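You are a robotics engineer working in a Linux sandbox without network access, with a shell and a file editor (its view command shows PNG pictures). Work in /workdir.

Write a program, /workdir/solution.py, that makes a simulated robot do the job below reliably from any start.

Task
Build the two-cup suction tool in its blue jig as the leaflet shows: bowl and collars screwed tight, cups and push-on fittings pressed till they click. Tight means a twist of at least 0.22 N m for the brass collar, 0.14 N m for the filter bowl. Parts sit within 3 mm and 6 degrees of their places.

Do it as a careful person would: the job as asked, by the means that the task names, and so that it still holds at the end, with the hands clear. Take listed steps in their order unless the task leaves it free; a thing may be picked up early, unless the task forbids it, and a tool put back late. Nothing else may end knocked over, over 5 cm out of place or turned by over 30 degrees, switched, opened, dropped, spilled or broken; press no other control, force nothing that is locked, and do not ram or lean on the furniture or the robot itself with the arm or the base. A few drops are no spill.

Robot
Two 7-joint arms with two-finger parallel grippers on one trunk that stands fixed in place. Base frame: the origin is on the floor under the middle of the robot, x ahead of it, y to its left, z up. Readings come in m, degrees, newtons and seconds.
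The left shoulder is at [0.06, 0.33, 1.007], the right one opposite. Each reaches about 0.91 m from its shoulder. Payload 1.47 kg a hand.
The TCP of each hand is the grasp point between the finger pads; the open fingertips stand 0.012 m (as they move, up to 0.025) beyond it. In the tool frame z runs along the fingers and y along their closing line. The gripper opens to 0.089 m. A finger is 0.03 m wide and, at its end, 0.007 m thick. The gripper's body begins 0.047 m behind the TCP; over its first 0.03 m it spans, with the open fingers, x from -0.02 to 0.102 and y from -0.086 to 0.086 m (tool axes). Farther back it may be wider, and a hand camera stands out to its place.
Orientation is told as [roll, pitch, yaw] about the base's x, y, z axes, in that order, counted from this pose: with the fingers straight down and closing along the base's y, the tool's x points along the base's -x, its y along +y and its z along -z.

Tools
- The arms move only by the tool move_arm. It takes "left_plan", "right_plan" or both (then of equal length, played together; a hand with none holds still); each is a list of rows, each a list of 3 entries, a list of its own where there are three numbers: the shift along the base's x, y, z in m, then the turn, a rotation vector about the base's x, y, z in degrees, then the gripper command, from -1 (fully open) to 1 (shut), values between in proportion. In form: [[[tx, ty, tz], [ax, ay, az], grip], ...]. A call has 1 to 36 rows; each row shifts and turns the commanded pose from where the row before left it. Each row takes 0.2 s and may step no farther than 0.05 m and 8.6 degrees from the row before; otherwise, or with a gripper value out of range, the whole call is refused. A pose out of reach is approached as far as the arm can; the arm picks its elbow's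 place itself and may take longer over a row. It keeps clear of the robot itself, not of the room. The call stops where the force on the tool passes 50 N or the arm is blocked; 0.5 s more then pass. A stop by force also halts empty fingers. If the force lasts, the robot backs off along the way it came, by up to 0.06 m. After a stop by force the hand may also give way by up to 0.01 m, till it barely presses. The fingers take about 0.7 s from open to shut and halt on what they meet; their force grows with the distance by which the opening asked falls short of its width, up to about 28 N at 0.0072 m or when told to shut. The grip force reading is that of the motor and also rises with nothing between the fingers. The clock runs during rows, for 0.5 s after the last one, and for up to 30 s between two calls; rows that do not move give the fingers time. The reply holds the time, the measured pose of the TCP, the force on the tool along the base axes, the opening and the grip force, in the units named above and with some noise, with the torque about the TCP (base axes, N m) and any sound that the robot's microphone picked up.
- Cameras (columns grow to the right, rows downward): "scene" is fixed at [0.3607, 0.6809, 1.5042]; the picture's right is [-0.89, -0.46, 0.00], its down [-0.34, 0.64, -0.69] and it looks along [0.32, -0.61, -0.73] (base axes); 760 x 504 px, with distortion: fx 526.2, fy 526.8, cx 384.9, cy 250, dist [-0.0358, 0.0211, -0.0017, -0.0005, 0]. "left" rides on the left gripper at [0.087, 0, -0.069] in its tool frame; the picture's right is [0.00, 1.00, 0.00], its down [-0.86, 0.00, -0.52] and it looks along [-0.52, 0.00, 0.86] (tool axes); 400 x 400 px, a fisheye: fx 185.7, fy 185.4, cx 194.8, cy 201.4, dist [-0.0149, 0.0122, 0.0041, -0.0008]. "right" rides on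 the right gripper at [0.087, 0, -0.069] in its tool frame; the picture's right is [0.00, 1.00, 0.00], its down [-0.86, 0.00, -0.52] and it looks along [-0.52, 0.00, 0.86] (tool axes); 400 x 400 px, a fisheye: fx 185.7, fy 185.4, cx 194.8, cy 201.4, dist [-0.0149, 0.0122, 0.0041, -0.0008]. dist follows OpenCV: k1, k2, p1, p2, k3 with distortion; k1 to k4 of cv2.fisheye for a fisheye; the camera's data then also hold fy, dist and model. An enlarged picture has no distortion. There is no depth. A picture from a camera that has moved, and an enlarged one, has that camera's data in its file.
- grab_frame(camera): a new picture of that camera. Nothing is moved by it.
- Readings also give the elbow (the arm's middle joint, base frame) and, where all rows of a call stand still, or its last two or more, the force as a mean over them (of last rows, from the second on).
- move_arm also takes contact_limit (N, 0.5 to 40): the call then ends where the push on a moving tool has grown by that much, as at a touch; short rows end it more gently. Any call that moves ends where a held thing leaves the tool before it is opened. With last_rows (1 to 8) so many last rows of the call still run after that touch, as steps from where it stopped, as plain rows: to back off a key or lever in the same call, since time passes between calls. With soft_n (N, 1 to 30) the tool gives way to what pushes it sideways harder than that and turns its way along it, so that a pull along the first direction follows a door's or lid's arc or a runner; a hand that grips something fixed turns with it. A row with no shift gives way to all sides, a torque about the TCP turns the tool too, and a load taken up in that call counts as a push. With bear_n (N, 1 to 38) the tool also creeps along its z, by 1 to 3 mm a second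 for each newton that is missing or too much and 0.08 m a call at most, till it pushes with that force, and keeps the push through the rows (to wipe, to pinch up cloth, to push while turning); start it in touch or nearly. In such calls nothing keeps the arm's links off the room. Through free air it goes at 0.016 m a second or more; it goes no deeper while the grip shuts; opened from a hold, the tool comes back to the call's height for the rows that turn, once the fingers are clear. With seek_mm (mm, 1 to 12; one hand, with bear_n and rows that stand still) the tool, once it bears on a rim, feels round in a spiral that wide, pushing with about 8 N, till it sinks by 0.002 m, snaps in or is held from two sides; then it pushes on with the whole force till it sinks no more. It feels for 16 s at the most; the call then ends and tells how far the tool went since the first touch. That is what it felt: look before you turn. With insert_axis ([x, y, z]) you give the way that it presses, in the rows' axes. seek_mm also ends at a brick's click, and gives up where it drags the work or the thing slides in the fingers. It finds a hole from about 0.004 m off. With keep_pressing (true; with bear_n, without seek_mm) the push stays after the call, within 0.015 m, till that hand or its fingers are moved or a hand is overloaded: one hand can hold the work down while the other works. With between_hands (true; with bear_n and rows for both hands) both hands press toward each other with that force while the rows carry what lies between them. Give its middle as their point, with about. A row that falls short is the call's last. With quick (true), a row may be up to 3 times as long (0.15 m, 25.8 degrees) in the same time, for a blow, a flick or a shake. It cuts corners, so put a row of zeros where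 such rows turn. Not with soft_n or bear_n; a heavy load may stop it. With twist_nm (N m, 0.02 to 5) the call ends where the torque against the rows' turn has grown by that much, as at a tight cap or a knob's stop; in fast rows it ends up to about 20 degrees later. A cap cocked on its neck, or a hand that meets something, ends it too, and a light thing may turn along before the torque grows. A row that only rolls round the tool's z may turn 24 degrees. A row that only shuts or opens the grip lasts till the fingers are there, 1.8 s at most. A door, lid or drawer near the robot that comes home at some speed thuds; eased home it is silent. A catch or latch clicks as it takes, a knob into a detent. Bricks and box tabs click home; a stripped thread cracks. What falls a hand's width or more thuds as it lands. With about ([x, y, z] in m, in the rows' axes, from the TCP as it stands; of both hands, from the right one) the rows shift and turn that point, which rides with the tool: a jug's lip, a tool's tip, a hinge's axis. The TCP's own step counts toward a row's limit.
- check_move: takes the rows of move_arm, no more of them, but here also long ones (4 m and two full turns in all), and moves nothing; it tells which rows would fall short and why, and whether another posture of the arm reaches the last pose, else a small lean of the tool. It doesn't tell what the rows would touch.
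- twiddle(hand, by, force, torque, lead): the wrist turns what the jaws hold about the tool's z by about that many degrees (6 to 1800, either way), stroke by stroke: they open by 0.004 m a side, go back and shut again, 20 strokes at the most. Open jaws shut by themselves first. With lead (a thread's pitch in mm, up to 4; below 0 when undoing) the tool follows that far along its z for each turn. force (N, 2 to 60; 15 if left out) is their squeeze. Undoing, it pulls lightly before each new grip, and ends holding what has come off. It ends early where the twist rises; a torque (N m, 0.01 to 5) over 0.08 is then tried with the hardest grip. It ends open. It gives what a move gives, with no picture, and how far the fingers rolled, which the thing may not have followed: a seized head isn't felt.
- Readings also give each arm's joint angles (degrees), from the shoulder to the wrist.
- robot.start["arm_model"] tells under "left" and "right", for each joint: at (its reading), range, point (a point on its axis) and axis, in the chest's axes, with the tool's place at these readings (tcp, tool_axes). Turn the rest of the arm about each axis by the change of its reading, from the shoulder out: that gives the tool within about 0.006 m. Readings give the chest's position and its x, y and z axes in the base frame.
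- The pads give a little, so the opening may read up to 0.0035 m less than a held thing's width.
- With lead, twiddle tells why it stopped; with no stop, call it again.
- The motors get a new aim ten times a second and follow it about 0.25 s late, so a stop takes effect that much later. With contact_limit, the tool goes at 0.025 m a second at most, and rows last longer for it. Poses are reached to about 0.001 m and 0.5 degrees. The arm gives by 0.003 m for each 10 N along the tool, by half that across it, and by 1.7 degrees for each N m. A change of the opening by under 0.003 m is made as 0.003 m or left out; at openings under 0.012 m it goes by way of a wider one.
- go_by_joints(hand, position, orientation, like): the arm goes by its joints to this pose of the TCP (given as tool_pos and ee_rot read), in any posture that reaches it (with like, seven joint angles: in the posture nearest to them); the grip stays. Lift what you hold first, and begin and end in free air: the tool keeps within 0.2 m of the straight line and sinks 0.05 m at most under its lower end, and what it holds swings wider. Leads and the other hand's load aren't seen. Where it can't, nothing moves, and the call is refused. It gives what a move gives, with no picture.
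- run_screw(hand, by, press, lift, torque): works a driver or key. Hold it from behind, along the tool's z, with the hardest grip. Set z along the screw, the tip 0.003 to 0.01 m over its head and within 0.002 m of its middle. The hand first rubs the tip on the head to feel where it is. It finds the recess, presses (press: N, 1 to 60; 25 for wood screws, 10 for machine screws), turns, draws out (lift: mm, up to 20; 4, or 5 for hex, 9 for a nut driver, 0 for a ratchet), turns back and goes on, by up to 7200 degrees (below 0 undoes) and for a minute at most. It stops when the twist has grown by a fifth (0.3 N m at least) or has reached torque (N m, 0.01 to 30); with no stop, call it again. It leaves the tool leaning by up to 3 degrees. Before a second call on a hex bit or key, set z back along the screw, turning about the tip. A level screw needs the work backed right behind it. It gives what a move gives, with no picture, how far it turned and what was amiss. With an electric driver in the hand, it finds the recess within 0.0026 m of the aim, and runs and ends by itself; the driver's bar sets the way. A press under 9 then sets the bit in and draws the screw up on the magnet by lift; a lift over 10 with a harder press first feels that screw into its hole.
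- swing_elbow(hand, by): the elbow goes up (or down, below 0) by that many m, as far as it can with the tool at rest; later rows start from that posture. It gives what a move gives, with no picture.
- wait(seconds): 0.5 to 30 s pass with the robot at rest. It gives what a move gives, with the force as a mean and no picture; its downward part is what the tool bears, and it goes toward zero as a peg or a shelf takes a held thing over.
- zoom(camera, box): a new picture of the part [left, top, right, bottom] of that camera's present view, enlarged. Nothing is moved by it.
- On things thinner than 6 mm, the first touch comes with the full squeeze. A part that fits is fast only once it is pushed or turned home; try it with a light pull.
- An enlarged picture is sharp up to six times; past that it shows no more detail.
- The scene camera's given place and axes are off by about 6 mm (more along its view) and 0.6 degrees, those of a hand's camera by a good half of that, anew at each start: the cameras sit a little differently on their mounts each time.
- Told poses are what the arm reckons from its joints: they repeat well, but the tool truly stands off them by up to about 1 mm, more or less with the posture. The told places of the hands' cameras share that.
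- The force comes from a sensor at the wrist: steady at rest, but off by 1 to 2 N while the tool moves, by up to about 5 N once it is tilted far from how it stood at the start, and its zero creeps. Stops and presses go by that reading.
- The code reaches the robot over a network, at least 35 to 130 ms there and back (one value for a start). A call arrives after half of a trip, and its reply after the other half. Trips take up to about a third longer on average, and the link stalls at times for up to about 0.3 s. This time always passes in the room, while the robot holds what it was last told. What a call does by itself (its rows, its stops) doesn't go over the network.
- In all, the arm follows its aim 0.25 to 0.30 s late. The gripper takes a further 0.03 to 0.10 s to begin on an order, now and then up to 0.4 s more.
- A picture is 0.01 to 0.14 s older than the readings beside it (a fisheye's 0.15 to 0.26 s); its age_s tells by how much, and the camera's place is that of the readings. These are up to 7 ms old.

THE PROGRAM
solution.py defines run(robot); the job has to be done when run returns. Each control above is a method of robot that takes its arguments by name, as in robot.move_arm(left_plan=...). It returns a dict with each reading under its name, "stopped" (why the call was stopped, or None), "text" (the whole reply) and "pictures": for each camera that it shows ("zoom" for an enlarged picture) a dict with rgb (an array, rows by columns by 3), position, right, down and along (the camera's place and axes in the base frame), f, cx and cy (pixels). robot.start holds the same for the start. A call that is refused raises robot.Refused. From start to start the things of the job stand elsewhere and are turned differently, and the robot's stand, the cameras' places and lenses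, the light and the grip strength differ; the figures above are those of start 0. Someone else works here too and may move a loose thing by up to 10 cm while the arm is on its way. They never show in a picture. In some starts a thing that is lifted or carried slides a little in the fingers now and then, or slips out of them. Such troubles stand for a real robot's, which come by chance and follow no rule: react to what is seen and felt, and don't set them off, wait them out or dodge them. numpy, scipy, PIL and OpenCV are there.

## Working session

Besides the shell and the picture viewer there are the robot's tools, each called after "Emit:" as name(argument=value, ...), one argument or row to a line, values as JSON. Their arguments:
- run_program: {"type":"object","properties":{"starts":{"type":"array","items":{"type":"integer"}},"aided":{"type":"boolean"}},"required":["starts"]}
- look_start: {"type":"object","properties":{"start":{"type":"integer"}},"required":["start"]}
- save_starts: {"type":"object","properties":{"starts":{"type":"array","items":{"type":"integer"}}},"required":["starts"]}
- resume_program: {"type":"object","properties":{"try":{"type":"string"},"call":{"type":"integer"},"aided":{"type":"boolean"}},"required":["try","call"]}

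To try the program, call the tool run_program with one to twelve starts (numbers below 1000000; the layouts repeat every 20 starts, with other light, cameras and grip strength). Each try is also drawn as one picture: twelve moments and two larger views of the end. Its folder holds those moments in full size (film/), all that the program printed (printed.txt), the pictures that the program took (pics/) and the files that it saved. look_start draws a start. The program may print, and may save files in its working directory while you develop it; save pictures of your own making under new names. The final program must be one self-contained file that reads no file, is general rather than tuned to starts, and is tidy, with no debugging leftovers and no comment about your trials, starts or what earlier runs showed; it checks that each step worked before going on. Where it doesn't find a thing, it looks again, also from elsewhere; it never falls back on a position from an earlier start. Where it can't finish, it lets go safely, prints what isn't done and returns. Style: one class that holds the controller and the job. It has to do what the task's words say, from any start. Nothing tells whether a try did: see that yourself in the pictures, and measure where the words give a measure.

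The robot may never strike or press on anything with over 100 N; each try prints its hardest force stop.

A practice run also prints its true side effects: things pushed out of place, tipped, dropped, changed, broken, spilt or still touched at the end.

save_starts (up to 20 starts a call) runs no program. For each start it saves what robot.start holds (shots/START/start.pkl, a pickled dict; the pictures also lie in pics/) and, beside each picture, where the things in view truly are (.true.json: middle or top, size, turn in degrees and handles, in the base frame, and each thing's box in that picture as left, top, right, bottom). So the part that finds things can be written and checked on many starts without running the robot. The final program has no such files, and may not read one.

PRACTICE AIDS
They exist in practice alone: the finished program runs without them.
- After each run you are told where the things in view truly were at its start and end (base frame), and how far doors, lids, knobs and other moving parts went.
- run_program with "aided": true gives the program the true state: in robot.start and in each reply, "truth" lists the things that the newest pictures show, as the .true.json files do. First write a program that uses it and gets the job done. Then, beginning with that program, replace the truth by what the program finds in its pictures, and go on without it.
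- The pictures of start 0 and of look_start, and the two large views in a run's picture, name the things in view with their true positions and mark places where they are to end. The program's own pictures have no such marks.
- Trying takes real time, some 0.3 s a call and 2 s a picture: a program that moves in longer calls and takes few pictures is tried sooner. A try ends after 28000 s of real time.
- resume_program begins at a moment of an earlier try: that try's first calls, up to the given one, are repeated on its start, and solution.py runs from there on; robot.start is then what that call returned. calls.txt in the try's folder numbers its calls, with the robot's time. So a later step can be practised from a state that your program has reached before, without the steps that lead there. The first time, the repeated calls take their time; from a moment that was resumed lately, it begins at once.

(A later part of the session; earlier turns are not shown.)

```bash
cd /workdir/dev/src; cat p1_motion.py p2_vision.py p3_look.py
```

```text
class Builder:
    """Drives both arms and their cameras through the job."""

    def __init__(self, robot):
        self.robot = robot
        self.now = robot.start
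        self.clicked = False
        self.last_seen = None
        self.errand = None
        self.shunned = []
        self.arms = {hand: self.describe_arm(hand) for hand in HANDS}
        self.table = Record(z=0.74, front=0.3, sides=(-0.54, 0.8))
        self.jig = None
        self.leaflet = None
        self.loose = []
        self.sought = set()
        self.steps = leaflet_steps()

    # ---- arms: readings and plain moves

    def describe_arm(self, hand):
        model, chest = self.robot.start["arm_model"][hand], np.array(self.now["chest position"])
        axes = np.array(model["axis"], float)
        points = np.array(model["point"]) + chest
        side = np.sign(points[0, 1])
        return Record(zero=np.radians(model["at"]), limits=np.radians(model["range"]).T,
                      points=points, axes=axes / np.linalg.norm(axes, axis=1)[:, None],
                      tcp=np.array(model["tcp"]) + chest, tool=np.array(model["tool_axes"]).T,
                      shoulder=points[0], rest=np.array([0.36, side * 0.39, 1.08, 180, 0]),
                      parked=False, yaw=180.0, opening=OPEN, load=None, move=None, lens=None,
                      eye=np.zeros(6), tare=np.zeros((2, 3)))

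    def call(self, control, **arguments):
        reply = getattr(self.robot, control)(**arguments)
        if "left_tool_pos" in reply:
            self.now = reply
            self.clicked |= bool(re.search("heard:.*(snap|click)", reply["text"]))
        return reply

    def tool(self, hand):
        """The measured position and axes of the tool."""
        axes = Rotation.from_euler("xyz", self.now[hand + "_ee_rot"], degrees=True).as_matrix()
        return np.array(self.now[hand + "_tool_pos"]), axes * (-1, 1, -1)

    def pose(self, hand):
        """The measured pose, its yaw counted on from the last one asked for."""
        position, axes = self.tool(hand)
        yaw = self.arms[hand].yaw + wrap(heading(axes[:, 1]) - 90 - self.arms[hand].yaw)
        return np.array([*position, yaw, np.degrees(np.arctan2(axes[2, 0], -axes[2, 2]))])

    def joints(self, hand):
        return np.radians(self.now[hand + "_joint angles"])

    def width(self, hand):
        return self.now[hand + "_width"]

    def tare(self, hand):
        """Takes what the wrist of the resting hand reads as nothing."""
        self.arms[hand].tare = np.zeros((2, 3))
        self.arms[hand].tare = self.felt(hand, 0.5) @ self.tool(hand)[1]

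    def felt(self, hand, seconds=0.0):
        """Force and torque on the tool, after a wait."""
        if seconds:
            self.call("wait", seconds=seconds)
        return np.array([self.now[hand + "_force"], self.now[hand + "_moment"]]) - self.arms[hand].tare @ self.tool(hand)[1].T

    def play(self, hand, rows, **limits):
        """Plays rows of a shift and a turn; tells whether all of them ran."""
        command = 1 - 2 * self.arms[hand].opening / OPEN
        rows = [[[float(v) for v in shift], [float(v) for v in spin], float(command)]
                for shift, spin in rows]
        self.arms[hand].parked = False
        for first in range(0, len(rows), 36):
            if self.call("move_arm", **{hand + "_plan": rows[first:first + 36]}, **limits)["stopped"]:
                return False
        return True

    def rows(self, hand, poses):
        position, axes = self.tool(hand)
        places = np.vstack([position, poses[:, :3]])
        frames = np.concatenate([axes[None], attitude(poses)])
        spins = Rotation.from_matrix(frames[1:] @ frames[:-1].transpose(0, 2, 1))
        return list(zip(np.diff(places, axis=0), spins.as_rotvec(degrees=True)))

    def move(self, hand, poses, settle=1, **limits):
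        """Runs the tool through poses, one a row; tells whether it got to the last."""
        rows = self.rows(hand, poses) + [(np.zeros(3), np.zeros(3))] * settle
        done = self.play(hand, rows, **limits)
        if done:
            self.arms[hand].yaw = poses[-1, 3]
        else:
            nearest = np.abs(wrap(poses[:, 3] - self.pose(hand)[3])).argmin()
            self.arms[hand].yaw = poses[nearest, 3]
        return done

    def line(self, hand, goal, pace=0.04, **limits):
        return self.move(hand, between(self.pose(hand), goal, pace), **limits)

    def shift(self, hand, vector, pace=0.04, **limits):
        """Shifts the commanded pose, so that a push in force stays."""
        count = int(np.ceil(max(np.linalg.norm(vector) / pace, 1)))
        return self.play(hand, [(np.array(vector) / count, np.zeros(3))] * count, **limits)

    def grip(self, hand, opening):
        self.arms[hand].opening = float(np.clip(opening, 0, OPEN))
        self.shift(hand, np.zeros(3))

    # ---- arms: kinematics, clearance and travel

    def forward(self, hand, joints):
        """Tool position, tool axes, Jacobian and joint places for rows of joint angles."""
        arm = self.arms[hand]
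        frame, offset = np.tile(np.eye(3), (len(joints), 1, 1)), np.zeros((len(joints), 3))
        spins = Rotation.from_rotvec(((joints - arm.zero)[..., None] * arm.axes).reshape(-1, 3))
        spins = spins.as_matrix().reshape(-1, 7, 3, 3)
        axes, places = np.empty((2, len(joints), 7, 3))
        for i in range(7):
            axes[:, i], places[:, i] = frame @ arm.axes[i], frame @ arm.points[i] + offset
            frame = frame @ spins[:, i]
            offset = places[:, i] - frame @ arm.points[i]
        position = frame @ arm.tcp + offset
        jacobian = np.concatenate([np.cross(axes, position[:, None] - places), 0.3 * axes], 2)
        return position, frame @ arm.tool, jacobian.transpose(0, 2, 1), places

    def nearer(self, hand, joints, poses, straighten=0.0):
        """One least-norm step of the joints toward poses, and the miss before it."""
        position, axes, jacobian, _ = self.forward(hand, joints)
        spin = Rotation.from_matrix(attitude(poses) @ axes.transpose(0, 2, 1)).as_rotvec()
        miss = np.hstack([poses[:, :3] - position, 0.3 * spin])
        bias = -straighten * joints * (0, 0, 1, 0, 0, 0, 0)
        wanted = miss[..., None] - jacobian @ bias[..., None]
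        gram = jacobian @ jacobian.transpose(0, 2, 1) + 1e-4 * np.eye(6)
        step = bias + (jacobian.transpose(0, 2, 1) @ np.linalg.solve(gram, wanted))[..., 0]
        step /= np.maximum(np.abs(step).max(1, keepdims=True) / 0.6, 1)
        return joints + step, np.linalg.norm(miss, axis=1)

    def solve(self, hand, poses):
        """Elbow-up joint angles for poses, and their strain: infinite where out of reach."""
        joints = np.tile(np.radians(UPRIGHT_ARM), (len(poses), 1))
        position = self.forward(hand, joints[:1])[0][0]
        start = np.array([*position, 180, 0])
        for share in np.minimum(np.arange(1, 13) / 8, 1):
            joints, miss = self.nearer(hand, joints, start + share * (poses - start), 0.3)
        degrees = np.degrees(joints)
        strain = (np.maximum(70 - degrees[:, 3], 0) / 25) ** 2 + (degrees[:, 2] / 50) ** 2
        strain += (degrees[:, 4] / 100) ** 2 + (np.maximum(np.abs(degrees[:, 6]) - 130, 0) / 40) ** 2
        return joints, np.where((miss < 0.002) & self.sound(hand, joints, 0.14), strain, np.inf)

    def follow(self, hand, joints, poses):
        """The joint angles that the arm takes through poses, or None if it cannot."""
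        joints, path = joints[None], []
        for pose in poses:
            for _ in range(6):
                joints, miss = self.nearer(hand, joints, pose[None])
                if miss[0] < 0.003:
                    break
            if miss[0] > 0.003 or (path and np.abs(joints[0] - path[-1]).max() > 0.7):
                return None
            path.append(joints[0])
        return np.array(path) if self.sound(hand, np.array(path), 0.04).all() else None

    def sound(self, hand, joints, spare):
        """Whether postures keep off the joints' limits and the arm's links off the room."""
        low, high = self.arms[hand].limits
        good = ((joints > low + spare) & (joints < high - spare)).all(1)
        good &= joints[:, 3] > np.radians(35) + spare
        position, axes, _, places = self.forward(hand, joints)
        elbow, wrist, along = places[:, 3], places[:, 4], axes[..., 2]
        balls = [(elbow, 0.085), ((elbow + wrist) / 2, 0.08), (wrist, 0.085),
                 (position - 0.25 * along, 0.055), (position - 0.17 * along, 0.05)]
        solids = self.obstacles()
        for centre, radius in balls:
            good &= centre[:, 2] - radius > self.table.z + 0.01
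            good &= centre[:, 1] - radius > self.table.sides[0]
            good &= self.gap(centre[:, None], solids, radius + 0.01) > radius
        return good

    def obstacles(self, without=()):
        """The solids of all that is known to stand on the table, with margins."""
        if self.jig is None:
            return [box((300, 1300), (-900, 900), (700, 930)), box((820, 1300), (-900, 900), (700, 1040))]
        bodies = [(self.jig, 0.0015), (self.leaflet, 0.01)]
        bodies += [(part, 0.0015) for part in self.mounted(without)] + [(part, 0.002) for part in self.loose]
        return [solid for body, margin in bodies if body and not any(body is other for other in without)
                for solid in solids_of(body, margin=margin)]

    def on_bar(self, site, foot):
        """The part of a site with its foot at a height above the bar."""
        return Record(kind=site.kind, position=self.jig.position + self.jig.axes @ (0, site.along, foot), axes=self.jig.axes)

    def mounted(self, without=()):
        return [self.on_bar(site, site.foot) for sites in self.steps for site in sites
                if site.foot is not None and not any(site is other for other in without)]

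    @staticmethod
    def gap(clouds, solids, far):
        """The least distance from each cloud of points to any solid, up to far."""
        least = np.full(len(clouds), far, float)
        points = clouds.reshape(-1, 3)
        low, high = points.min(0), points.max(0)
        for solid in solids:
            reach = np.abs(solid.axes) @ solid.half + far
            if (solid.centre + reach < low).any() or (solid.centre - reach > high).any():
                continue
            near = np.flatnonzero(points[:, 2] < solid.centre[2] + reach[2])
            near = near[(np.abs(points[near, :2] - solid.centre[:2]) < reach[:2]).all(1)]
            if len(near):
                np.minimum.at(least, near // clouds.shape[1], distance(points[near], solid))
        return least

    def clearance(self, poses, points, without=(), far=0.015):
        """How far points that ride with the tool stay from the things on the table."""
        clouds = poses[:, None, :3] + points @ attitude(poses).transpose(0, 2, 1)
        return np.minimum(self.gap(clouds, self.obstacles(without), far), clouds[..., 2].min(1) - self.table.z)

    def outline(self, hand):
        """Points on the hand and on what it holds."""
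        points, load = hand_points(round(self.width(hand) / MM)), self.arms[hand].load
        return points if load is None else np.vstack([points, self.cargo(load)])

    @staticmethod
    def cargo(body):
        return np.vstack([skin(s, 0.007) for s in solids_of(body)])

    def skimming(self, start, goal, points):
        """The corner poses of the straight way from start to goal that stays lowest."""
        track = np.vstack([start, between(start, goal, 0.02)])
        track[:, 2], tight = min(start[2], goal[2]), np.arange(len(track))
        for _ in range(20):
            tight = tight[self.clearance(track[tight], points) < 0.0145]
            if not len(tight):
                break
            track[tight, 2] += 0.012
        levels = np.pad(track[:, 2], 1, mode="edge")
        levels = np.max([levels[:-2], levels[1:-1], levels[2:]], 0)
        levels[[0, -1]] = np.maximum(levels[[0, -1]], (start[2], goal[2]))
        track[:, 2] = np.minimum(np.maximum.accumulate(levels), np.maximum.accumulate(levels[::-1])[::-1])
        return [track[0], *track[1:-1][np.abs(np.diff(track[:, 2], 2)) > 1e-6], track[-1], goal]

    def ways(self, hand, start, goal, points):
        """Lists of corner poses from start to goal, the plainest first; a load is carried low."""
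        shoulder = self.arms[hand].shoulder

        def drawn_in(pose, level):
            arm = pose[:2] - shoulder[:2]
            x, y = shoulder[:2] + arm * min(1, 0.55 / np.linalg.norm(arm))
            return np.array([max(x, self.table.front + 0.13) if self.arms[hand].load else x, y, level, pose[3], 0])

        def above(pose, level, backward):
            way = -attitude(pose)[:, 2] if backward else UP
            return pose + np.append(way * max(level - pose[2], 0) / way[2], (0, 0))

        if self.arms[hand].load:
            yield self.skimming(start, goal, points)
        levels = self.table.z + np.array([0.13, 0.17, 0.2, 0.23, 0.27, 0.34])
        levels = [max(start[2], goal[2]), *levels[levels > min(start[2], goal[2])]]
        for backward, level in product((False, True), levels):
            over_start, over_goal = above(start, level, backward), above(goal, level, backward)
            inner = [drawn_in(start, over_start[2]), drawn_in(goal, over_goal[2])]
            yield [over_start, over_goal, goal]
            yield [over_start, drawn_in((start + goal) / 2, max(over_start[2], over_goal[2])), over_goal, goal]
            yield [over_start, *inner, over_goal, goal]
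            yield [*inner, goal]

    def routes(self, hand, joints, start, goal, points):
        """The clear ways from start to goal as rows of poses; last those that are tight or swivel the elbow."""
        margin, awkward = min(0.012, self.clearance(np.array([start, goal]), points).min() - MM), []
        for corners in self.ways(hand, start, goal, points):
            legs = [(a, b) for a, b in zip([start] + corners, corners) if np.abs(a - b).max() > 1e-4]
            legs = legs or [(start, goal)]
            poses = np.vstack([np.vstack([between(a, b, 0.03 if self.arms[hand].load else 0.04), b]) for a, b in legs])
            room = min(self.clearance(between(a, b, 0.015, 6), points).min() for a, b in legs)
            path = self.follow(hand, joints, poses) if room >= min(margin, 0.005) else None
            if path is not None and room >= margin and abs(path[-1, 2]) < 0.9:
                yield poses
            elif path is not None:
                awkward.append((room, poses))
        yield from (poses for _, poses in sorted(awkward, key=lambda way: -way[0]))

    def in_reach(self, hand, poses):
        """Asks the robot whether it would get through poses."""
        stride = -(-len(poses) // 36)
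        rows = self.rows(hand, poses[::-stride][::-1])
        plan = [[shift.tolist(), spin.tolist(), 0] for shift, spin in rows]
        return "fall short" not in self.robot.check_move(**{hand + "_plan": plan})["text"]

    def travel(self, hand, goal, must=True):
        """Takes a hand through free air to a pose, with the other hand out of its way."""
        self.park(HANDS[1 - HANDS.index(hand)])
        self.errand = (hand, goal)
        return self.run_to(hand, goal, must)

    def run_to(self, hand, goal, must=True):
        """Takes a hand to a pose by the first clear way; tells whether there was one."""
        if abs(self.joints(hand)[2]) > 0.45:
            self.call("swing_elbow", hand=hand, by=0.3)
        for poses in self.routes(hand, self.joints(hand), self.pose(hand), goal, self.outline(hand)):
            if self.in_reach(hand, poses):
                if self.move(hand, poses, settle=2):
                    return True
                raise RuntimeError(f"the {hand} arm was stopped on its way: {self.now['stopped']}")
        if must:
            raise RuntimeError(f"the {hand} arm has no clear way")
        return False

    def park(self, hand):
        """Brings an arm to its rest pose, elbow up."""
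        arm = self.arms[hand]
        if arm.parked:
            return
        x, y, z, yaw, _ = self.pose(hand)
        if (z < self.table.z + (0.29 if self.jig else 0.24) or x > 0.65) and not self.run_to(hand, arm.rest, must=False):
            self.run_to(hand, np.array([min(x, 0.55), y, arm.rest[2], yaw, 0]))
        posture = self.solve(hand, arm.rest[None])[0][0]
        if np.abs(self.joints(hand) - posture).max() > 0.2:
            self.call("go_by_joints", hand=hand, position=arm.rest[:3].tolist(),
                      orientation=[0, 0, 180], like=np.degrees(posture).tolist())
        arm.yaw, arm.parked = 180.0, True

    # ---- cameras: pictures and the fitting of edges

    def view(self, hand, picture):
        """A picture with its camera's corrected place, ready for measuring."""
        image = cv2.GaussianBlur(picture["rgb"].astype(np.float32), (0, 0), 0.7)
        told = np.array([picture["right"], picture["down"], picture["along"]]).T
        view = Record(hand=hand, image=image / np.median(image), f=picture["f"], told=(picture["position"], told),
                      middle=np.array([picture["cx"], picture["cy"]]), tool=self.tool(hand),
                      fingers=placed(hand_solids(self.width(hand))[5:] + hand_solids(0)[:1], *self.tool(hand), 1.5 * MM))
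        return self.corrected(view, self.arms[hand].eye)

    @staticmethod
    def corrected(view, eye):
        position, axes = view.told
        view.position, view.axes = position + axes @ eye[:3] * MM, axes @ turn(eye[3:])
        return view

    def zoom(self, hand, points):
        """An enlarged picture that holds the given points."""
        arm = self.arms[hand]
        arm.lens = arm.lens or self.robot.grab_frame(camera=hand)["pictures"][hand]
        position, axes = self.tool(hand)
        local = (points - position - axes @ CAMERA_AT) @ axes @ CAMERA_AXES
        flat = np.clip(local[:, :2] / np.maximum(local[:, 2:], 0.02), -1.4, 1.4)
        middle, half = (flat.max(0) + flat.min(0)) / 2, max(np.ptp(flat, axis=0).max() / 2, 0.17)
        corners = middle + half * np.array([[[-1, -1], [-1, 1]], [[1, -1], [1, 1]]])
        radius = np.linalg.norm(corners, axis=2, keepdims=True) + 1e-9
        bent = corners / radius * np.arctan(radius) * arm.lens["f"] + (arm.lens["cx"], arm.lens["cy"])
        edges = bent[0, :, 0].max(), bent[:, 0, 1].max(), bent[1, :, 0].min(), bent[:, 1, 1].min()
        reply = self.robot.zoom(camera=hand, box=[int(round(v)) for v in np.clip(edges, 0, 400)])
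        return self.view(hand, reply["pictures"]["zoom"])

    @staticmethod
    def edges(view, solids, others=()):
        """The points of the solids' edges that a view should show, with their normals in it."""
        scale = np.linalg.norm(solids[0].centre - view.position) / view.f
        spacing = max(4 * scale, 0.8 * MM)
        found = [contours(solid, view.position, spacing) for solid in solids]
        points, ways = np.vstack([f[0] for f in found]), np.vstack([f[1] for f in found])
        open_to_view = np.repeat([s.paint == "inner" and unit(view.position - s.centre) @ s.axes[:, 2] > 0.65
                                  for s in solids], [len(f[0]) for f in found])
        places = pixels(view, points)
        along = pixels(view, points + 0.1 * MM * ways) - places
        keep = ((places > 6) & (places < np.array(view.image.shape[1::-1]) - 6)).all(1)
        keep &= open_to_view | ~hidden(points, view.position, solids)
        keep &= ~hidden(points, view.position, [*others, *view.fingers])
        return Record(view=view, points=points[keep], normals=unit(along[keep][:, ::-1] * (1, -1)),
                      length=keep.sum() * spacing / MM)

    @staticmethod
    def contrast(edge, places):
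        """From 0 to 1: how clearly the picture changes across the edges, put at these places."""
        image, normals = edge.view.image, 1.5 * edge.normals
        across = np.linalg.norm(sample(image, places + normals) - sample(image, places - normals), axis=-1)
        normals = normals[:, ::-1] * (1, -1)
        along = np.linalg.norm(sample(image, places + normals) - sample(image, places - normals), axis=-1)
        excess = np.maximum(across - along, 0)
        return excess / (excess + 0.2)

    @staticmethod
    def seek(edge, places, reach):
        """The offsets in pixels from places to the likeliest edges across them, and their weights."""
        steps = np.arange(-np.ceil(2 * reach + 2), np.ceil(2 * reach + 2) + 0.1, 0.5)
        lines = places[:, None] + steps[:, None] * edge.normals[:, None]
        aside = (edge.normals[:, ::-1] * (1, -1))[:, None]
        profile = sum(sample(edge.view.image, lines + side * aside) for side in (-1.5, 0, 1.5)) / 3
        slope = np.linalg.norm(profile[:, 4:] - profile[:, :-4], axis=2)
        left, mid, right = slope[:, :-2], slope[:, 1:-1], slope[:, 2:]
        merit = mid / (mid + 0.15) * ((mid >= left) & (mid > right)) * np.exp(-0.5 * (steps[3:-3] / reach) ** 2)
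        index = np.arange(len(places)), merit.argmax(1)
        left, mid, right = left[index], mid[index], right[index]
        offsets = steps[3:-3][index[1]] + 0.25 * np.clip((right - left) / (2 * mid - left - right + 1e-9), -1, 1)
        return offsets, (mid / (mid + 0.15)) ** 2 * (merit[index] > 0.02)

    def fit(self, edges, where, spread, start=None, reaches=(4, 3, 2, 1.5, 1.5)):
        """The change that lays edges best onto their pictures, and the share that then lies on one.

        where(edge, change) gives an edge's pixels; spread tells how far each unknown may well be off.
        """
        spread = np.array(spread, float)
        change = np.zeros(len(spread)) if start is None else np.array(start, float)
        free = np.flatnonzero(spread)
        for reach in reaches:
            places = [where(edge, change) for edge in edges]
            offsets, weights = map(np.concatenate, zip(*(self.seek(e, p, reach) for e, p in zip(edges, places))))
            slopes = np.array([np.concatenate([((where(e, change + nudge) - p) * e.normals).sum(1) / 0.01
                                               for e, p in zip(edges, places)])
                               for nudge in 0.01 * np.eye(len(spread))[free]]).T
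            step = np.zeros(len(free))
            for _ in range(4):
                trust = weights / (1 + ((offsets - slopes @ step) / (0.5 * reach)) ** 2) ** 2
                normal = slopes.T @ (slopes * trust[:, None]) + np.diag(spread[free] ** -2)
                step = np.linalg.solve(normal, slopes.T @ (trust * offsets) - change[free] / spread[free] ** 2)
            change[free] += step
        share = np.mean((np.abs(offsets - slopes @ step) < 1.5) & (weights > 0.12)) if len(offsets) else 0.0
        return change, share

    def search(self, edge, where, changes):
        """The one of many changes that brings edges onto the most contrast."""
        places = np.array([where(edge, change) for change in changes])
        return changes[self.contrast(edge, places).mean(1).argmax()]

    # ---- cameras: where to look from

    def viewpoints(self, hand, point, bearings, tilts, ranges, slants):
        """Poses from which a hand's camera looks at a point, each with its strain and line of sight.

        A bearing is a yaw counted from the arm's direction; a slant lies between fingers and sight.
        """
        bearing, tilt, far, slant = (a.ravel() for a in np.meshgrid(bearings, tilts, ranges, np.radians(slants)))
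        poses = np.zeros((len(far), 5))
        poses[:, 3], poses[:, 4] = heading(point - self.arms[hand].shoulder) + bearing, tilt
        axes = attitude(poses)
        sight = np.cos(slant)[:, None] * axes[..., 2] - np.sin(slant)[:, None] * axes[..., 0]
        poses[:, :3] = point - far[:, None] * sight - axes @ CAMERA_AT
        return poses, self.solve(hand, poses)[1], sight

    def go_to_best(self, hand, poses, costs):
        """Travels to the cheapest pose that is clear and can be got to."""
        tried = 0
        for index in np.argsort(costs)[:min(np.isfinite(costs).sum(), 60)]:
            if self.clearance(poses[index][None], self.outline(hand), far=0.03)[0] > 0.025:
                if self.travel(hand, poses[index], must=False):
                    return True
                tried += 1
                if tried == 4:
                    break
        return False

    def look_down(self, hand, point, height, bearings=(150, 180, 210)):
        """Brings a hand's camera as nearly above a point as it will go."""
        poses, strain, sight = self.viewpoints(hand, point, bearings, (10, 20, 30, 40), height, (10, 20))
        turning = np.abs(poses[:, 3] - self.pose(hand)[3]) / 400
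        return self.go_to_best(hand, poses, strain + 6 * np.hypot(*sight[:, :2].T) ** 2 + turning)

    def look_aslant(self, hand, point, bearings):
        """Brings a hand's camera near a point, to look at it from halfway between above and beside."""
        poses, strain, sight = self.viewpoints(hand, point, bearings, (-20, -10, 0, 10), (0.2, 0.24), (10, 20))
        return self.go_to_best(hand, poses, strain + 10 * np.abs(sight[:, 2] + 0.8))

    @staticmethod
    def square(point, half):
        return point + half * np.array([[1, 1, 0], [1, -1, 0], [-1, 1, 0], [-1, -1, 0]])

    def bar_views(self, hand):
        """Pictures of both halves of the bar from four sides."""
        views, jig = [], self.jig
        for bearings, lean in (((20, 35, 50), -20), ((100, 120, 140), 10), ((170, 190, 210), 35), ((310, 325, 340), -20)):
            poses, strain, _ = self.viewpoints(hand, jig.position, bearings, lean + np.arange(-15, 16, 5),
                                               (0.26, 0.29, 0.33), (5, 15, 25))
            far = np.linalg.norm(poses[:, :3] - jig.position, axis=1)
            if self.go_to_best(hand, poses, strain + np.abs(poses[:, 4] - lean) / 20 + 10 * far):
                for side in (-1, 1):
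                    ends = np.array([[x, y * side, z] for x, y, z in ((-30, 0, 0), (30, 0, 0), (-30, 158, 0), (30, 158, 0), (0, 135, 100))])
                    views.append(self.zoom(hand, jig.position + ends * MM @ jig.axes.T))
        return views
```

```bash
cd /workdir/dev/src; cat p4_find.py p5_parts.py
```

```text
    # ---- finding the jig, the leaflet and the table's edge

    @staticmethod
    def plain_tints(view):
        """Brightness and two hues of each pixel against the picture's usual colour."""
        return (np.log((view.image / np.median(view.image, (0, 1)) + 0.1) / 1.1) @ HUES).astype(np.float32)

    def find_jig(self, view):
        """The jig, from the two blue blocks at the ends of its bar, or None."""
        tints, top = self.plain_tints(view), self.table.z + BAR_TOP
        blue = cv2.dilate((tints[..., 1] < -0.25).astype(np.uint8), np.ones((5, 5)))
        spots = on_level(view, cv2.connectedComponentsWithStats(blue)[3][1:], top)
        best, found = 0.45, None
        for a, b in combinations(spots, 2):
            if not 0.24 < np.linalg.norm(a - b) < 0.33:
                continue
            jig = Record(kind="jig", position=(a + b) / 2, axes=turn([0, 0, heading(a - b) - 90]))
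            edge = self.edges(view, placed(BAR[:1] + STAND, jig.position, jig.axes))

            def where(edge, change):
                return pixels(view, moved(edge.points, change, jig.position))

            changes = np.array([(x, y, 0, 0, 0, yaw) for x, y in grid(18, 3, 2) for yaw in range(-4, 5, 2)])
            change, share = self.fit([edge], where, [9, 9, 0, 0, 0, 3], self.search(edge, where, changes), (2, 1.5))
            if share > best:
                best, found = share, shifted(jig, change, jig.position)
        if found is not None:
            head = np.hstack([grid(0.008, 0.004, 2) + (0, 0.06), np.full((25, 1), 0.005)])
            near, far = (sample(tints, pixels(view, found.position + side * head @ found.axes.T))[:, 0].mean()
                         for side in (np.array([1, 1, 1]), np.array([-1, -1, 1])))
            found.axes = found.axes @ turn([0, 0, 0 if near > far else 180])
        return found

    def find_leaflet(self, view):
        """The leaflet, from the outline of its bright front behind the jig, or None."""
        tints = cv2.GaussianBlur(self.plain_tints(view), (0, 0), 1)
        paper = tints[..., 0] + tints[..., 1]
        foot = [[(0, y, 6 * way) for y in range(-195, 200, 30)] for way in (1, -1)]
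        sides = [[(0, side * (210 - 6 * way), z) for z in range(15, 200, 25) for side in (-1, 1)] for way in (1, -1)]
        rim = np.concatenate([foot, sides], 1) * MM @ SHEET[0].axes.T
        places = np.array(list(product(np.arange(0.05, 0.42, 0.007), np.arange(-0.35, 0.36, 0.009), [-BAR_TOP])))
        best, found = 0.06, None
        for yaw in range(-45, 46, 2):
            axes = turn([0, 0, yaw])
            values = sample(paper, pixels(view, (self.jig.position + places)[:, None, None] + rim @ axes.T))
            scores = np.clip(values[:, 0] - values[:, 1], -0.15, 0.15).mean(1)
            if scores.max() > best:
                best, found = scores.max(), Record(kind="leaflet", position=self.jig.position + places[scores.argmax()], axes=axes)
        return found

    def find_front(self, view):
        """Where the table ends toward the robot."""
        xs = self.jig.position[0] - np.arange(0.06, 0.45, 0.003)
        ys = self.jig.position[1] + np.arange(-0.35, 0.35, 0.01)
        places = pixels(view, np.stack(np.broadcast_arrays(xs[:, None], ys, self.table.z), -1))
        seen = sample((~cover(view, view.fingers)).astype(np.float32), places) > 0.9
        seen &= ((places > 0) & (places < view.image.shape[1::-1])).all(2)
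        grey = (np.abs(sample(self.plain_tints(view), places)) < (0.45, 0.12, 0.08)).all(2)
        ended = (grey & seen).sum(1) <= 0.4 * seen.sum(1)
        return xs[ended.argmax() if ended.any() else -1]

    def register(self, hand, views):
        """Lays the bar onto views of it by moving the jig and a hand's camera; tells the share that fits."""
        jig, arm = self.jig, self.arms[hand]
        bar, stand = (placed(solids, jig.position, jig.axes) for solids in (BAR, STAND))
        edges = [self.edges(self.corrected(view, arm.eye), bar, stand) for view in views]
        for index, edge in enumerate(edges):
            places = pixels(edge.view, edge.points)
            shift = self.search(edge, lambda _, step: places + step, grid(36, 2, 2))
            edge.stance, edge.target = 12 + 3 * (index // 2), places + shift

        def where(edge, change):
            view = self.corrected(copy(edge.view), change[6:12])
            return pixels(view, moved(edge.points, change, jig.position) + change[edge.stance:][:3] * MM)

        def misses(change):
            return np.concatenate([(where(e, change) - e.target).mean(0) for e in edges] + [change / (spread + 1e-3)])

        spread = np.array([5, 5, 0, 0, 0, 1] + [3, 3, 3, 0.4, 0.4, 0.4] + [0.5] * (3 * len(views) // 2))
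        start = least_squares(misses, np.zeros(len(spread)), loss="soft_l1").x
        change, share = self.fit(edges, where, spread, start, (4, 3, 2, 2, 1.5))
        arm.eye, self.jig = change[6:12], shifted(jig, change, jig.position)
        self.note("register", hand, share, change[:12], np.abs(change[12:]).max())
        return share

    def calibrate(self, hand):
        """Finds from views of the bar how a hand's camera sits and where the jig is for that arm."""
        tries = [(0.0, self.arms[hand].eye, self.jig)]
        for _ in range(3):
            views = self.bar_views(hand)
            for _ in range(2 if len(views) > 4 else 0):
                tries.append((self.register(hand, views), self.arms[hand].eye, self.jig))
            share, self.arms[hand].eye, self.jig = max(tries, key=lambda attempt: attempt[0])
            if share > 0.68:
                return
        if share < 0.5:
            raise RuntimeError(f"the {hand} camera does not show the bar well enough")

    # ---- finding parts

    def bare(self, view):
        """The pixels in which nothing but the table and loose parts can show."""
        places = np.stack(np.meshgrid(*map(np.arange, view.image.shape[1::-1])), -1)
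        points = on_level(view, places, self.table.z)
        fixed = self.obstacles(self.loose)
        load = self.arms[view.hand].load
        fixed += [] if load is None else placed(solids_of(load), *view.tool, 0.003)
        return self.on_table(points, 0.004) & ~cover(view, fixed + view.fingers)

    def on_table(self, points, margin):
        aside = np.abs(points[..., 1] - self.jig.position[1])
        return (points[..., 0] > self.table.front + margin) & (aside < BENCH - margin)

    def tints(self, view, bare):
        """Brightness and two hues of each pixel against the table round it."""
        small = cv2.resize(view.image, None, fx=0.25, fy=0.25, interpolation=cv2.INTER_AREA)
        seen = cv2.resize(bare.astype(np.uint8), small.shape[1::-1], interpolation=cv2.INTER_NEAREST) > 0
        usual = np.median(small[seen], 0)
        small = np.clip(np.where(seen[..., None], 150 * small / usual, 150), 1, 255).round().astype(np.uint8)
        reach = int(min(14 * view.scale, 60)) + 1
        small = cv2.medianBlur(np.pad(small, ((reach,), (reach,), (0,)), constant_values=150), 2 * reach + 1)
        ground = cv2.blur(small[reach:-reach, reach:-reach] / 150, (5, 5)) * usual
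        ratio = np.log((view.image / cv2.resize(ground, bare.shape[::-1]) + 0.1) / 1.1)
        return ratio @ HUES

    def evidence(self, view, bare):
        """For each paint a map, from -1 up, of how much likelier it is than the table or anything else."""
        tints = self.tints(view, bare)
        logs = {paint: -4 * np.log1p((((tints - mean) / spread) ** 2).sum(2) / 5) - np.log(spread).sum()
                for paint, (mean, spread) in PAINTS.items()}
        other = np.logaddexp(logs.pop("table"), 0.5)
        return {paint: (np.clip((log - other) / 3, -1, 2) * bare).astype(np.float32) for paint, log in logs.items()}

    def match(self, view, evidence, body, slack=14):
        """Slides a part's painted outline over the evidence: its best score, and the part there."""
        far = np.linalg.norm(middle(body) - view.position)
        centre = pixels(view, middle(body))
        scale = np.linalg.norm(pixels(view, on_level(view, centre, self.table.z + 0.012) + MM * np.eye(3)) - centre, axis=1).max()
        half, slack = int(34 * scale), int(slack * scale)
        shrink = max(scale / 0.8, 1)
        solids = sorted(solids_of(body, "look"), key=lambda s: -np.linalg.norm(s.centre - view.position))
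        size = int(2 * half / shrink) + 1
        solids = [s for s in solids if s.paint != "inner"]
        labels, paints = np.zeros((size, size), np.uint8), sorted({s.paint for s in solids})
        for solid in solids:
            if solid.paint != "hole" or np.linalg.norm(solid.centre - view.position) < far:
                corners = (silhouette(view, solid) - centre + half) / shrink
                cv2.fillConvexPoly(labels, np.round(16 * corners).astype(np.int32), paints.index(solid.paint) + 1, shift=4)
        steps = np.arange(size + 2 * int(slack / shrink)) * shrink - half - int(slack / shrink) * shrink
        window = (np.stack(np.meshgrid(steps, steps), -1) + centre).astype(np.float32)
        scores = sum(cv2.matchTemplate(cv2.remap(evidence[paint], window, None, cv2.INTER_LINEAR),
                                       (labels == index + 1).astype(np.float32), cv2.TM_CCORR)
                     for index, paint in enumerate(paints) if paint != "hole")
        _, score, _, place = cv2.minMaxLoc(scores)
        point = on_level(view, centre + steps[list(place)] + half, middle(body)[2])
        found = Record(kind=body.kind, position=body.position + point - middle(body), axes=body.axes)
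        return score * (shrink / scale) ** 2, score / max((labels > 0).sum(), 1), found

    def refine(self, view, body, slack):
        """A resting part laid onto its edges in a picture, the share of them that fits, and their length."""
        turning = not KINDS[body.kind].round or abs(body.axes[2, 2]) < 0.5
        pivot, others = middle(body), solids_of(self.jig)
        edge = self.edges(view, solids_of(body, "look"), others)
        if len(edge.points) < 20:
            return body, 0.0, 0.0

        def where(edge, change):
            return pixels(view, moved(edge.points, change, pivot))

        shifts = np.pad(grid(slack, 1.5, 2), ((0, 0), (0, 4)))
        steps = pixels(view, pivot + shifts[:, :3] * MM) - pixels(view, pivot)
        turns = np.outer((-12, -6, 0, 6, 12) if turning else (0,), np.eye(6)[5])
        scores = np.array([self.contrast(edge, where(edge, spin) + steps[:, None]).mean(1) for spin in turns])
        best = np.unravel_index(scores.argmax(), scores.shape)
        body = shifted(body, turns[best[0]] + shifts[best[1]], pivot)
        pivot, edge = middle(body), self.edges(view, solids_of(body, "look"), others)
        change, share = self.fit([edge], where, [3, 3, 0, 0, 0, 6 * turning], reaches=(3, 2, 1.5, 1.5))
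        return shifted(body, change, pivot), share, edge.length

    def explain(self, view, evidence, kind, point):
        """The resting part of a kind that best explains the colours and edges round a point, or None."""
        guesses = []
        for group in postures(kind):
            matches = [self.match(view, evidence, resting(kind, axes, point)) for axes in group]
            scores = np.array([match[0] for match in matches])
            peaks = (scores >= np.roll(scores, 1)) & (scores >= np.roll(scores, -1)) | (scores > 0.97 * scores.max())
            for index, slack in product([i for i in np.argsort(-scores) if peaks[i] and scores[i] > 50][:4], (1.5, 6)):
                body, share, length = self.refine(view, matches[index][2], slack)
                score, fill, _ = self.match(view, evidence, body, 0)
                body.merit, body.quality = score + 5 * length * (share - 0.7), share * np.clip(2 * fill + 0.3, 0, 1)
                guesses.append(body)
        return max(guesses, key=lambda body: body.merit, default=None)

    def find_parts(self, view, bare, evidence):
        """The loose parts that a picture shows, each with a weight: how well it shows them."""
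        guesses, parts = [], []
        for kind in COUNTS:
            known = KINDS[kind]
            blurred = cv2.GaussianBlur(evidence[known.mark], (0, 0), 2 * view.scale)
            _, _, stats, centres = cv2.connectedComponentsWithStats((blurred > 0.15).astype(np.uint8))
            for centre in centres[1:][stats[1:, cv2.CC_STAT_AREA] > 50 * view.scale ** 2]:
                point = on_level(view, centre, self.table.z + known.girth.min() / 2) - known.girth.min() / 2 * UP
                guesses.append(self.explain(view, evidence, kind, point))
        taken = np.zeros_like(bare)
        for body in sorted(filter(None, guesses), key=lambda body: -body.merit):
            mask = cover(view, solids_of(body))
            if (mask & taken).sum() < 0.25 * mask.sum():
                taken |= cv2.dilate(mask.astype(np.uint8), np.ones((5, 5))) > 0
                body.quality *= self.in_sight(view, bare, body) ** 2
                sight = view.position - middle(body)
                body.weight = body.quality ** 2 * unit(sight)[2] * min(view.f * MM / np.linalg.norm(sight), 2)
                if body.quality > 0.3 and body.merit > 80:
                    parts.append(body)
        return parts

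    @staticmethod
    def in_sight(view, bare, body):
        """The share of a part's outline that lies on the bare table in a picture."""
        block = solids_of(body)[0]
        return min((cover(view, [block]) & bare).sum() / cv2.contourArea(silhouette(view, block)), 1)

    def take_in(self, view):
        """Brings the list of loose parts up to date with a picture."""
        bare = self.bare(view)
        if bare.mean() < 0.08:
            return
        far = on_level(view, np.argwhere(bare).mean(0)[::-1], self.table.z) - view.position
        view.scale = view.f * MM / (far @ view.axes[:, 2])
        evidence = self.evidence(view, bare)
        found, kept = self.find_parts(view, bare, evidence), []
        for old in self.loose:
            same = [new for new in found if np.linalg.norm(middle(new) - middle(old)) < 0.017]
            if same:
                found = [new for new in found if new is not same[0]]
                if same[0].weight > 0.8 * old.weight:
                    vars(old).update(vars(same[0]))
            elif self.in_sight(view, bare, old) > 0.6 and self.match(view, evidence, old, 3)[1] < 0.05:
                self.last_seen = middle(old)
                continue
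            kept.append(old)
        self.loose = kept + found
```

```bash
cd /workdir/dev/src; cat p6_plan.py
```

```text
    # ---- planning: which hand takes a part, how, and where to

    def yaws(self, hand, point, first=0.0, spacing=15.0):
        """The yaws of a series that a wrist can take at a point."""
        least = heading(point - self.arms[hand].shoulder) + 15
        return np.arange(least + (first - least) % spacing, least + 330, spacing)

    def strain(self, hand, poses):
        """How hard it is for an arm to come down to poses, and how like they are to ones that went wrong."""
        low, high = self.solve(hand, np.vstack([poses, raised(poses, HOVER + 0.02)]))[1].reshape(2, -1)
        alike = [(np.abs(poses - pose) < (0.06, 0.06, 1, 25, 12)).all(1) for other, pose in self.shunned if other == hand]
        return np.maximum(low, high) + 2.5 * sum(alike)

    def crowding(self, pose, width, without=(), heights=(0, 0.012, 0.025, 0.04, 0.055, HOVER)):
        """How tight it is for a hand to come down to a pose: infinite where it would touch something."""
        points = hand_points(round(width / MM))
        poses = pose + np.outer(heights, np.eye(5)[2])
        if self.clearance(poses[:1], points[::5], without, MM)[0] < 0:
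            return np.inf
        pads, rest = (self.clearance(poses, points[which], without).min() for which in (points[:, 2] > -0.02, points[:, 2] <= -0.02))
        if pads < 0.0002 or rest < 0.003:
            return np.inf
        return max(1 - pads / 0.006, 0) ** 2 + 3 * max(1 - rest / 0.012, 0) ** 2

    @staticmethod
    def cheapest(options, extra, most=60):
        """The option that costs least with an extra that is slow to reckon, or None."""
        best = None
        for option in sorted((o for o in options if np.isfinite(o.cost)), key=lambda o: o.cost)[:most]:
            if best and option.cost >= best.cost:
                break
            option.cost += extra(option)
            if option.cost < (best.cost if best else np.inf):
                best = option
        return best

    def approach(self, grasp, part):
        """Chooses how far the fingers open for a grasp, and tells how tight that is."""
        for spare, cost in ((0.016, 0), (0.009, 1.5)):
            grasp.opening = grasp.width + spare
            cost += self.crowding(grasp.pose, grasp.opening, [part])
            if np.isfinite(cost):
                break
        return cost

    def grasps(self, part, tipping=False, thorough=False):
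        """The best grasp of a part for each hand, each tilt and, unless it stands on a round end, each side."""
        known, found = KINDS[part.kind], []
        standing = known.round and abs(part.axes[2, 2]) > 0.5
        level = [axis for axis in range(2 if tipping else 3) if abs(part.axes[2, axis]) < 0.5]
        tilts = TIPPING_TILTS if tipping else STEEP_TILTS if thorough else TILTS
        for hand in HANDS:
            groups = []
            for axis, tilt in product(level[:1] if standing else level, tilts):
                yaws = self.yaws(hand, part.position, heading(part.axes[:, axis]) + 90, 15 if standing else 180)
                options = [pinch(part, yaw, tilt, tipping, offset) for yaw in yaws for offset in OFFSETS[:6 if thorough else 1]]
                if tipping and abs(part.axes[2, 2]) < 0.5:
                    options = [o for o in options if o.normal[2] > 0.9 or (known.either_way and o.normal[2] < -0.9)]
                for option in options:
                    option.hand, option.part = hand, part
                    option.cost = (max(-tilt, 0) / 45) ** 2 + (0 if tipping else (tilt / 35) ** 2) + 2 * (axis == 2)
                    option.cost += np.count_nonzero(option.offset)
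                groups.append(options)
            every = [option for options in groups for option in options]
            if every:
                for option, strain in zip(every, self.strain(hand, np.array([option.pose for option in every]))):
                    option.cost += strain
            found += [self.cheapest(options, lambda option: self.approach(option, part), 140) for options in groups]
        return list(filter(None, found))

    def site_poses(self, hand, site, grasp, spacing=15.0):
        """The poses at which a held part is let down on its site."""
        point, first = self.on_bar(site, site.rest).position, 0.0
        if not KINDS[site.kind].round:
            first, spacing = heading(self.jig.axes[:, 0]) + 90 * (abs(grasp.held.axes[1, 0]) > 0.5), 180
        return setting(grasp.held, grasp.normal, point, self.yaws(hand, point, first, spacing))

    def letting_go(self, option, site, width):
        """Chooses how far above its site a part is let go, and tells what that costs."""
        slides = site.twist is None and site.entry - site.rest > 0.03
        costs = {}
        for drop in (0, 0.002, 0.008, 0.015, 0.022, 0.03) if slides else (0,):
            heights = np.arange(drop, max(site.entry - site.rest + 0.03, HOVER), 0.012)
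            costs[drop] = 60 * drop + max(self.crowding(option.pose, width + spare, [site], heights) for spare in (0, 0.012))
            if costs[drop] < 60 * drop + 1:
                break
        option.drop = min(costs, key=costs.get)
        return costs[option.drop]

    def direct_move(self, part, site):
        """The best way to take an upright part straight to its site, or None."""
        def place(grasp):
            poses = self.site_poses(grasp.hand, site, grasp)
            options = [Record(pose=pose, cost=strain + abs(pose[3] - grasp.pose[3]) / 400)
                       for pose, strain in zip(poses, self.strain(grasp.hand, poses))]
            grasp.goal = self.cheapest(options, lambda option: self.letting_go(option, site, grasp.width))
            return grasp.goal.cost if grasp.goal else np.inf

        return self.cheapest(self.grasps(part), place)

    def spots(self, part):
        """Free points on the table before and beside the jig, with what each costs."""
        x, y = np.meshgrid(np.arange(self.table.front + 0.055, self.jig.position[0] + 0.06, 0.015),
                           self.jig.position[1] + np.arange(-0.42, 0.42, 0.015))
        points = np.stack([x.ravel(), y.ravel(), np.full(x.size, self.table.z)], 1)
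        room = self.gap(points[:, None] + 0.004 * UP, self.obstacles([part]), 0.075)
        costs = 4 * (1 - room / 0.075) ** 2 + 8 * points[:, 1] ** 2 + 4 * np.maximum(points[:, 0] - 0.6, 0)
        costs += 8 * np.maximum(1 - (points[:, 0] - self.table.front) / 0.16, 0) ** 2
        costs[room < KINDS[part.kind].girth.max() / 2 + 0.016] = np.inf
        chosen = []
        while np.isfinite(costs).any() and len(chosen) < 16:
            chosen.append((points[costs.argmin()], costs.min()))
            costs[np.linalg.norm(points - chosen[-1][0], axis=1) < 0.045] = np.inf
        return chosen

    def outlook(self, part, instead, site):
        """What it would cost to get on with a part that rested elsewhere."""
        loose, self.loose = self.loose, [part] + [other for other in self.loose if other is not instead]
        if upright(part):
            costs = [move.cost for move in filter(None, [self.direct_move(part, site)])]
        else:
            later = 5 if abs(part.axes[2, 2]) < 0.5 else 15
            costs = [later + grasp.cost for grasp in self.grasps(part, True)]
        self.loose = loose
        return min(costs, default=40)

    def staging_move(self, grasps, site):
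        """The best way to put a part down on the table, so that it can be got on with, or None."""
        options, outlooks = [], {}
        spots = self.spots(grasps[0].part) if grasps else []
        for grasp in sorted(grasps, key=lambda grasp: grasp.cost)[:5]:
            trials = [(index, yaw) for index, (point, _) in enumerate(spots) for yaw in self.yaws(grasp.hand, point, spacing=20)]
            if not trials:
                continue
            indices, yaws = map(np.array, zip(*trials))
            poses = setting(grasp.held, grasp.normal, np.array([spots[i][0] for i in indices]), yaws)
            for index, pose, strain in zip(indices, poses, self.strain(grasp.hand, poses)):
                result = in_room(grasp.held, pose[:3], attitude(pose))
                facing = 0 if KINDS[result.kind].either_way else 1 + result.axes[0, 2]
                cost = grasp.cost + spots[index][1] + strain + facing + abs(pose[3] - grasp.pose[3]) / 400
                options.append(Record(grasp=grasp, pose=pose, result=result, index=index, cost=cost))

        def extra(option):
            grasp, result = option.grasp, option.result
            cost = self.crowding(option.pose, grasp.width + 0.014, [grasp.part])
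            plain = KINDS[result.kind].round and abs(result.axes[2, 2]) > 0.5
            key = (option.index, *np.round(result.axes[2]), 0 if plain else round(option.pose[3]))
            if np.isfinite(cost) and key not in outlooks:
                outlooks[key] = self.outlook(result, grasp.part, site) if len(outlooks) < 8 else np.inf
            return cost + outlooks.get(key, np.inf)

        best = self.cheapest(options, extra, 400)
        if best:
            best.grasp.goal, best.grasp.cost = best, best.cost
        return best and best.grasp

    def dragging(self, part, site):
        """The best way to drag a part under the fingertips to where a hand can take it, or None."""
        block, points, options = solids_of(part)[0], self.cargo(part), []
        rolls = block.round and abs(part.axes[2, 2]) < 0.5
        tips = block.half[0] if rolls else site.tips
        top = block.centre + (np.abs(block.axes[2]) @ block.half) * (0.87 if rolls else 1) * UP
        for hand in HANDS:
            yaws = self.yaws(hand, part.position, heading(part.axes[:, 2]), 180 if rolls else 15)
            poses = touching(top, tips, yaws, STEEP_TILTS)
            options += [Record(hand=hand, part=part, pose=pose, opening=tips, cost=strain + self.crowding(pose, tips, [part]))
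                        for pose, strain in zip(poses, self.strain(hand, poses)) if np.isfinite(strain)]
        options = sorted((option for option in options if np.isfinite(option.cost)), key=lambda option: option.cost)[:6]
        moves, solids = [], self.obstacles([part])
        for far, angle in product((0.03, 0.055, 0.08, 0.11), range(0, 360, 20)):
            way = far * turn([0, 0, angle])[:, 0]
            steps = np.linspace(0, 1, 12)[:, None] * way
            room = self.gap(points + steps[:, None], solids, 0.004)
            if room.min() >= min(room[0], 0.002) and self.on_table(middle(part) + way, 0.05):
                moves += [Record(**{**vars(option), "cost": option.cost + 20 * far}, way=way, steps=steps) for option in options]

        def extra(move):
            poses = move.pose + np.pad(move.steps, ((0, 0), (0, 2)))
            cost = max(self.crowding(pose, tips, [part], (0,)) for pose in poses) + self.crowding(poses[-1], tips, [part])
            cost += self.strain(move.hand, poses[-1:])[0]
            if np.isfinite(cost) and tuple(move.way) not in outlooks:
                moved_on = shifted(part, np.append(move.way / MM, (0, 0, 0)), part.position)
                loose, self.loose = self.loose, [other for other in self.loose if other is not part]
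                outlooks[tuple(move.way)], self.loose = min([grasp.cost for grasp in self.grasps(moved_on)] + [30]), loose
            return cost + outlooks.get(tuple(move.way), np.inf)

        outlooks = {}
        return self.cheapest(moves, extra, 400)

    def relocation(self, part, site):
        """The best way to bring a part as it rests to a better spot, or None."""
        grasps = self.grasps(part)
        if min((grasp.cost for grasp in grasps), default=np.inf) > 6:
            grasps = self.grasps(part, thorough=True)
        return self.staging_move(grasps, site) or self.dragging(part, site)

    def next_move(self, part, site):
        """The next transfer that brings a part nearer to its site, or None."""
        best = self.direct_move(part, site) if upright(part) else self.staging_move(self.grasps(part, True), site)
        if best and best.cost < (6 if upright(part) else 11):
            return best
        other = self.relocation(part, site)
        return other if other and (not best or other.cost < best.cost - 1) else best

    def look_ahead(self):
        """Marks the newly found parts that will be hard to get at once the steps before theirs are done."""
        loose, steps, self.steps = self.loose, self.steps, leaflet_steps()
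        for sites in self.steps:
            for part in loose:
                if part.kind == sites[0].kind and not hasattr(part, "urgency"):
                    part.urgency = 3 * (min((grasp.cost for grasp in self.grasps(part)), default=np.inf) > 6)
            self.loose = [part for part in self.loose if part.kind != sites[0].kind]
            for site in sites:
                site.foot = site.seat
        self.loose, self.steps = loose, steps

    def stroke(self, site):
        """The hand and the row of poses with which a threaded part is turned farthest, or None."""
        part, options = self.on_bar(site, site.rest), []
        for hand, tilt in product(HANDS, TILTS):
            grasp = pinch(part, 0, tilt)
            poses = self.site_poses(hand, site, grasp, 10)[::-1]
            strain = self.strain(hand, poses)
            options.append(Record(hand=hand, grasp=grasp, poses=poses, strain=strain,
                                  cost=20 / max((strain < 3).sum(), 1e-9) + abs(tilt) / 30))

        def shortening(option):
            heights = (site.seat - site.rest, 0, 0.02)
            free = [strain < 3 and self.crowding(pose, option.grasp.width + 0.01, [site], heights) < 2
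                    for pose, strain in zip(option.poses, option.strain)]
            ends = np.flatnonzero(np.diff([False, *free, False])).reshape(-1, 2)
            first, last = max(ends, key=lambda end: end[1] - end[0], default=(0, 0))
            option.poses = option.poses[first:last]
            return 20 / (last - first) - 20 / len(np.flatnonzero(option.strain < 3)) if last - first > 3 else np.inf

        return self.cheapest(options, shortening)

    def push(self, site):
        """The hand and the pose with which the fingertips bear on a part's top, or None."""
        part, options = self.on_bar(site, site.foot), []
        block = solids_of(part)[0]
        for hand in HANDS:
            poses = touching(block.centre + block.half[2] * UP, site.tips, self.yaws(hand, part.position), TILTS)
            options += [Record(hand=hand, pose=pose, cost=strain + (pose[4] / 20) ** 2 + 0.5 * self.arms[hand].parked
                               + abs(pose[3] - self.pose(hand)[3]) / 400) for pose, strain in zip(poses, self.strain(hand, poses))]
        return self.cheapest(options, lambda option: self.crowding(option.pose, site.tips, [site]), 150)
```

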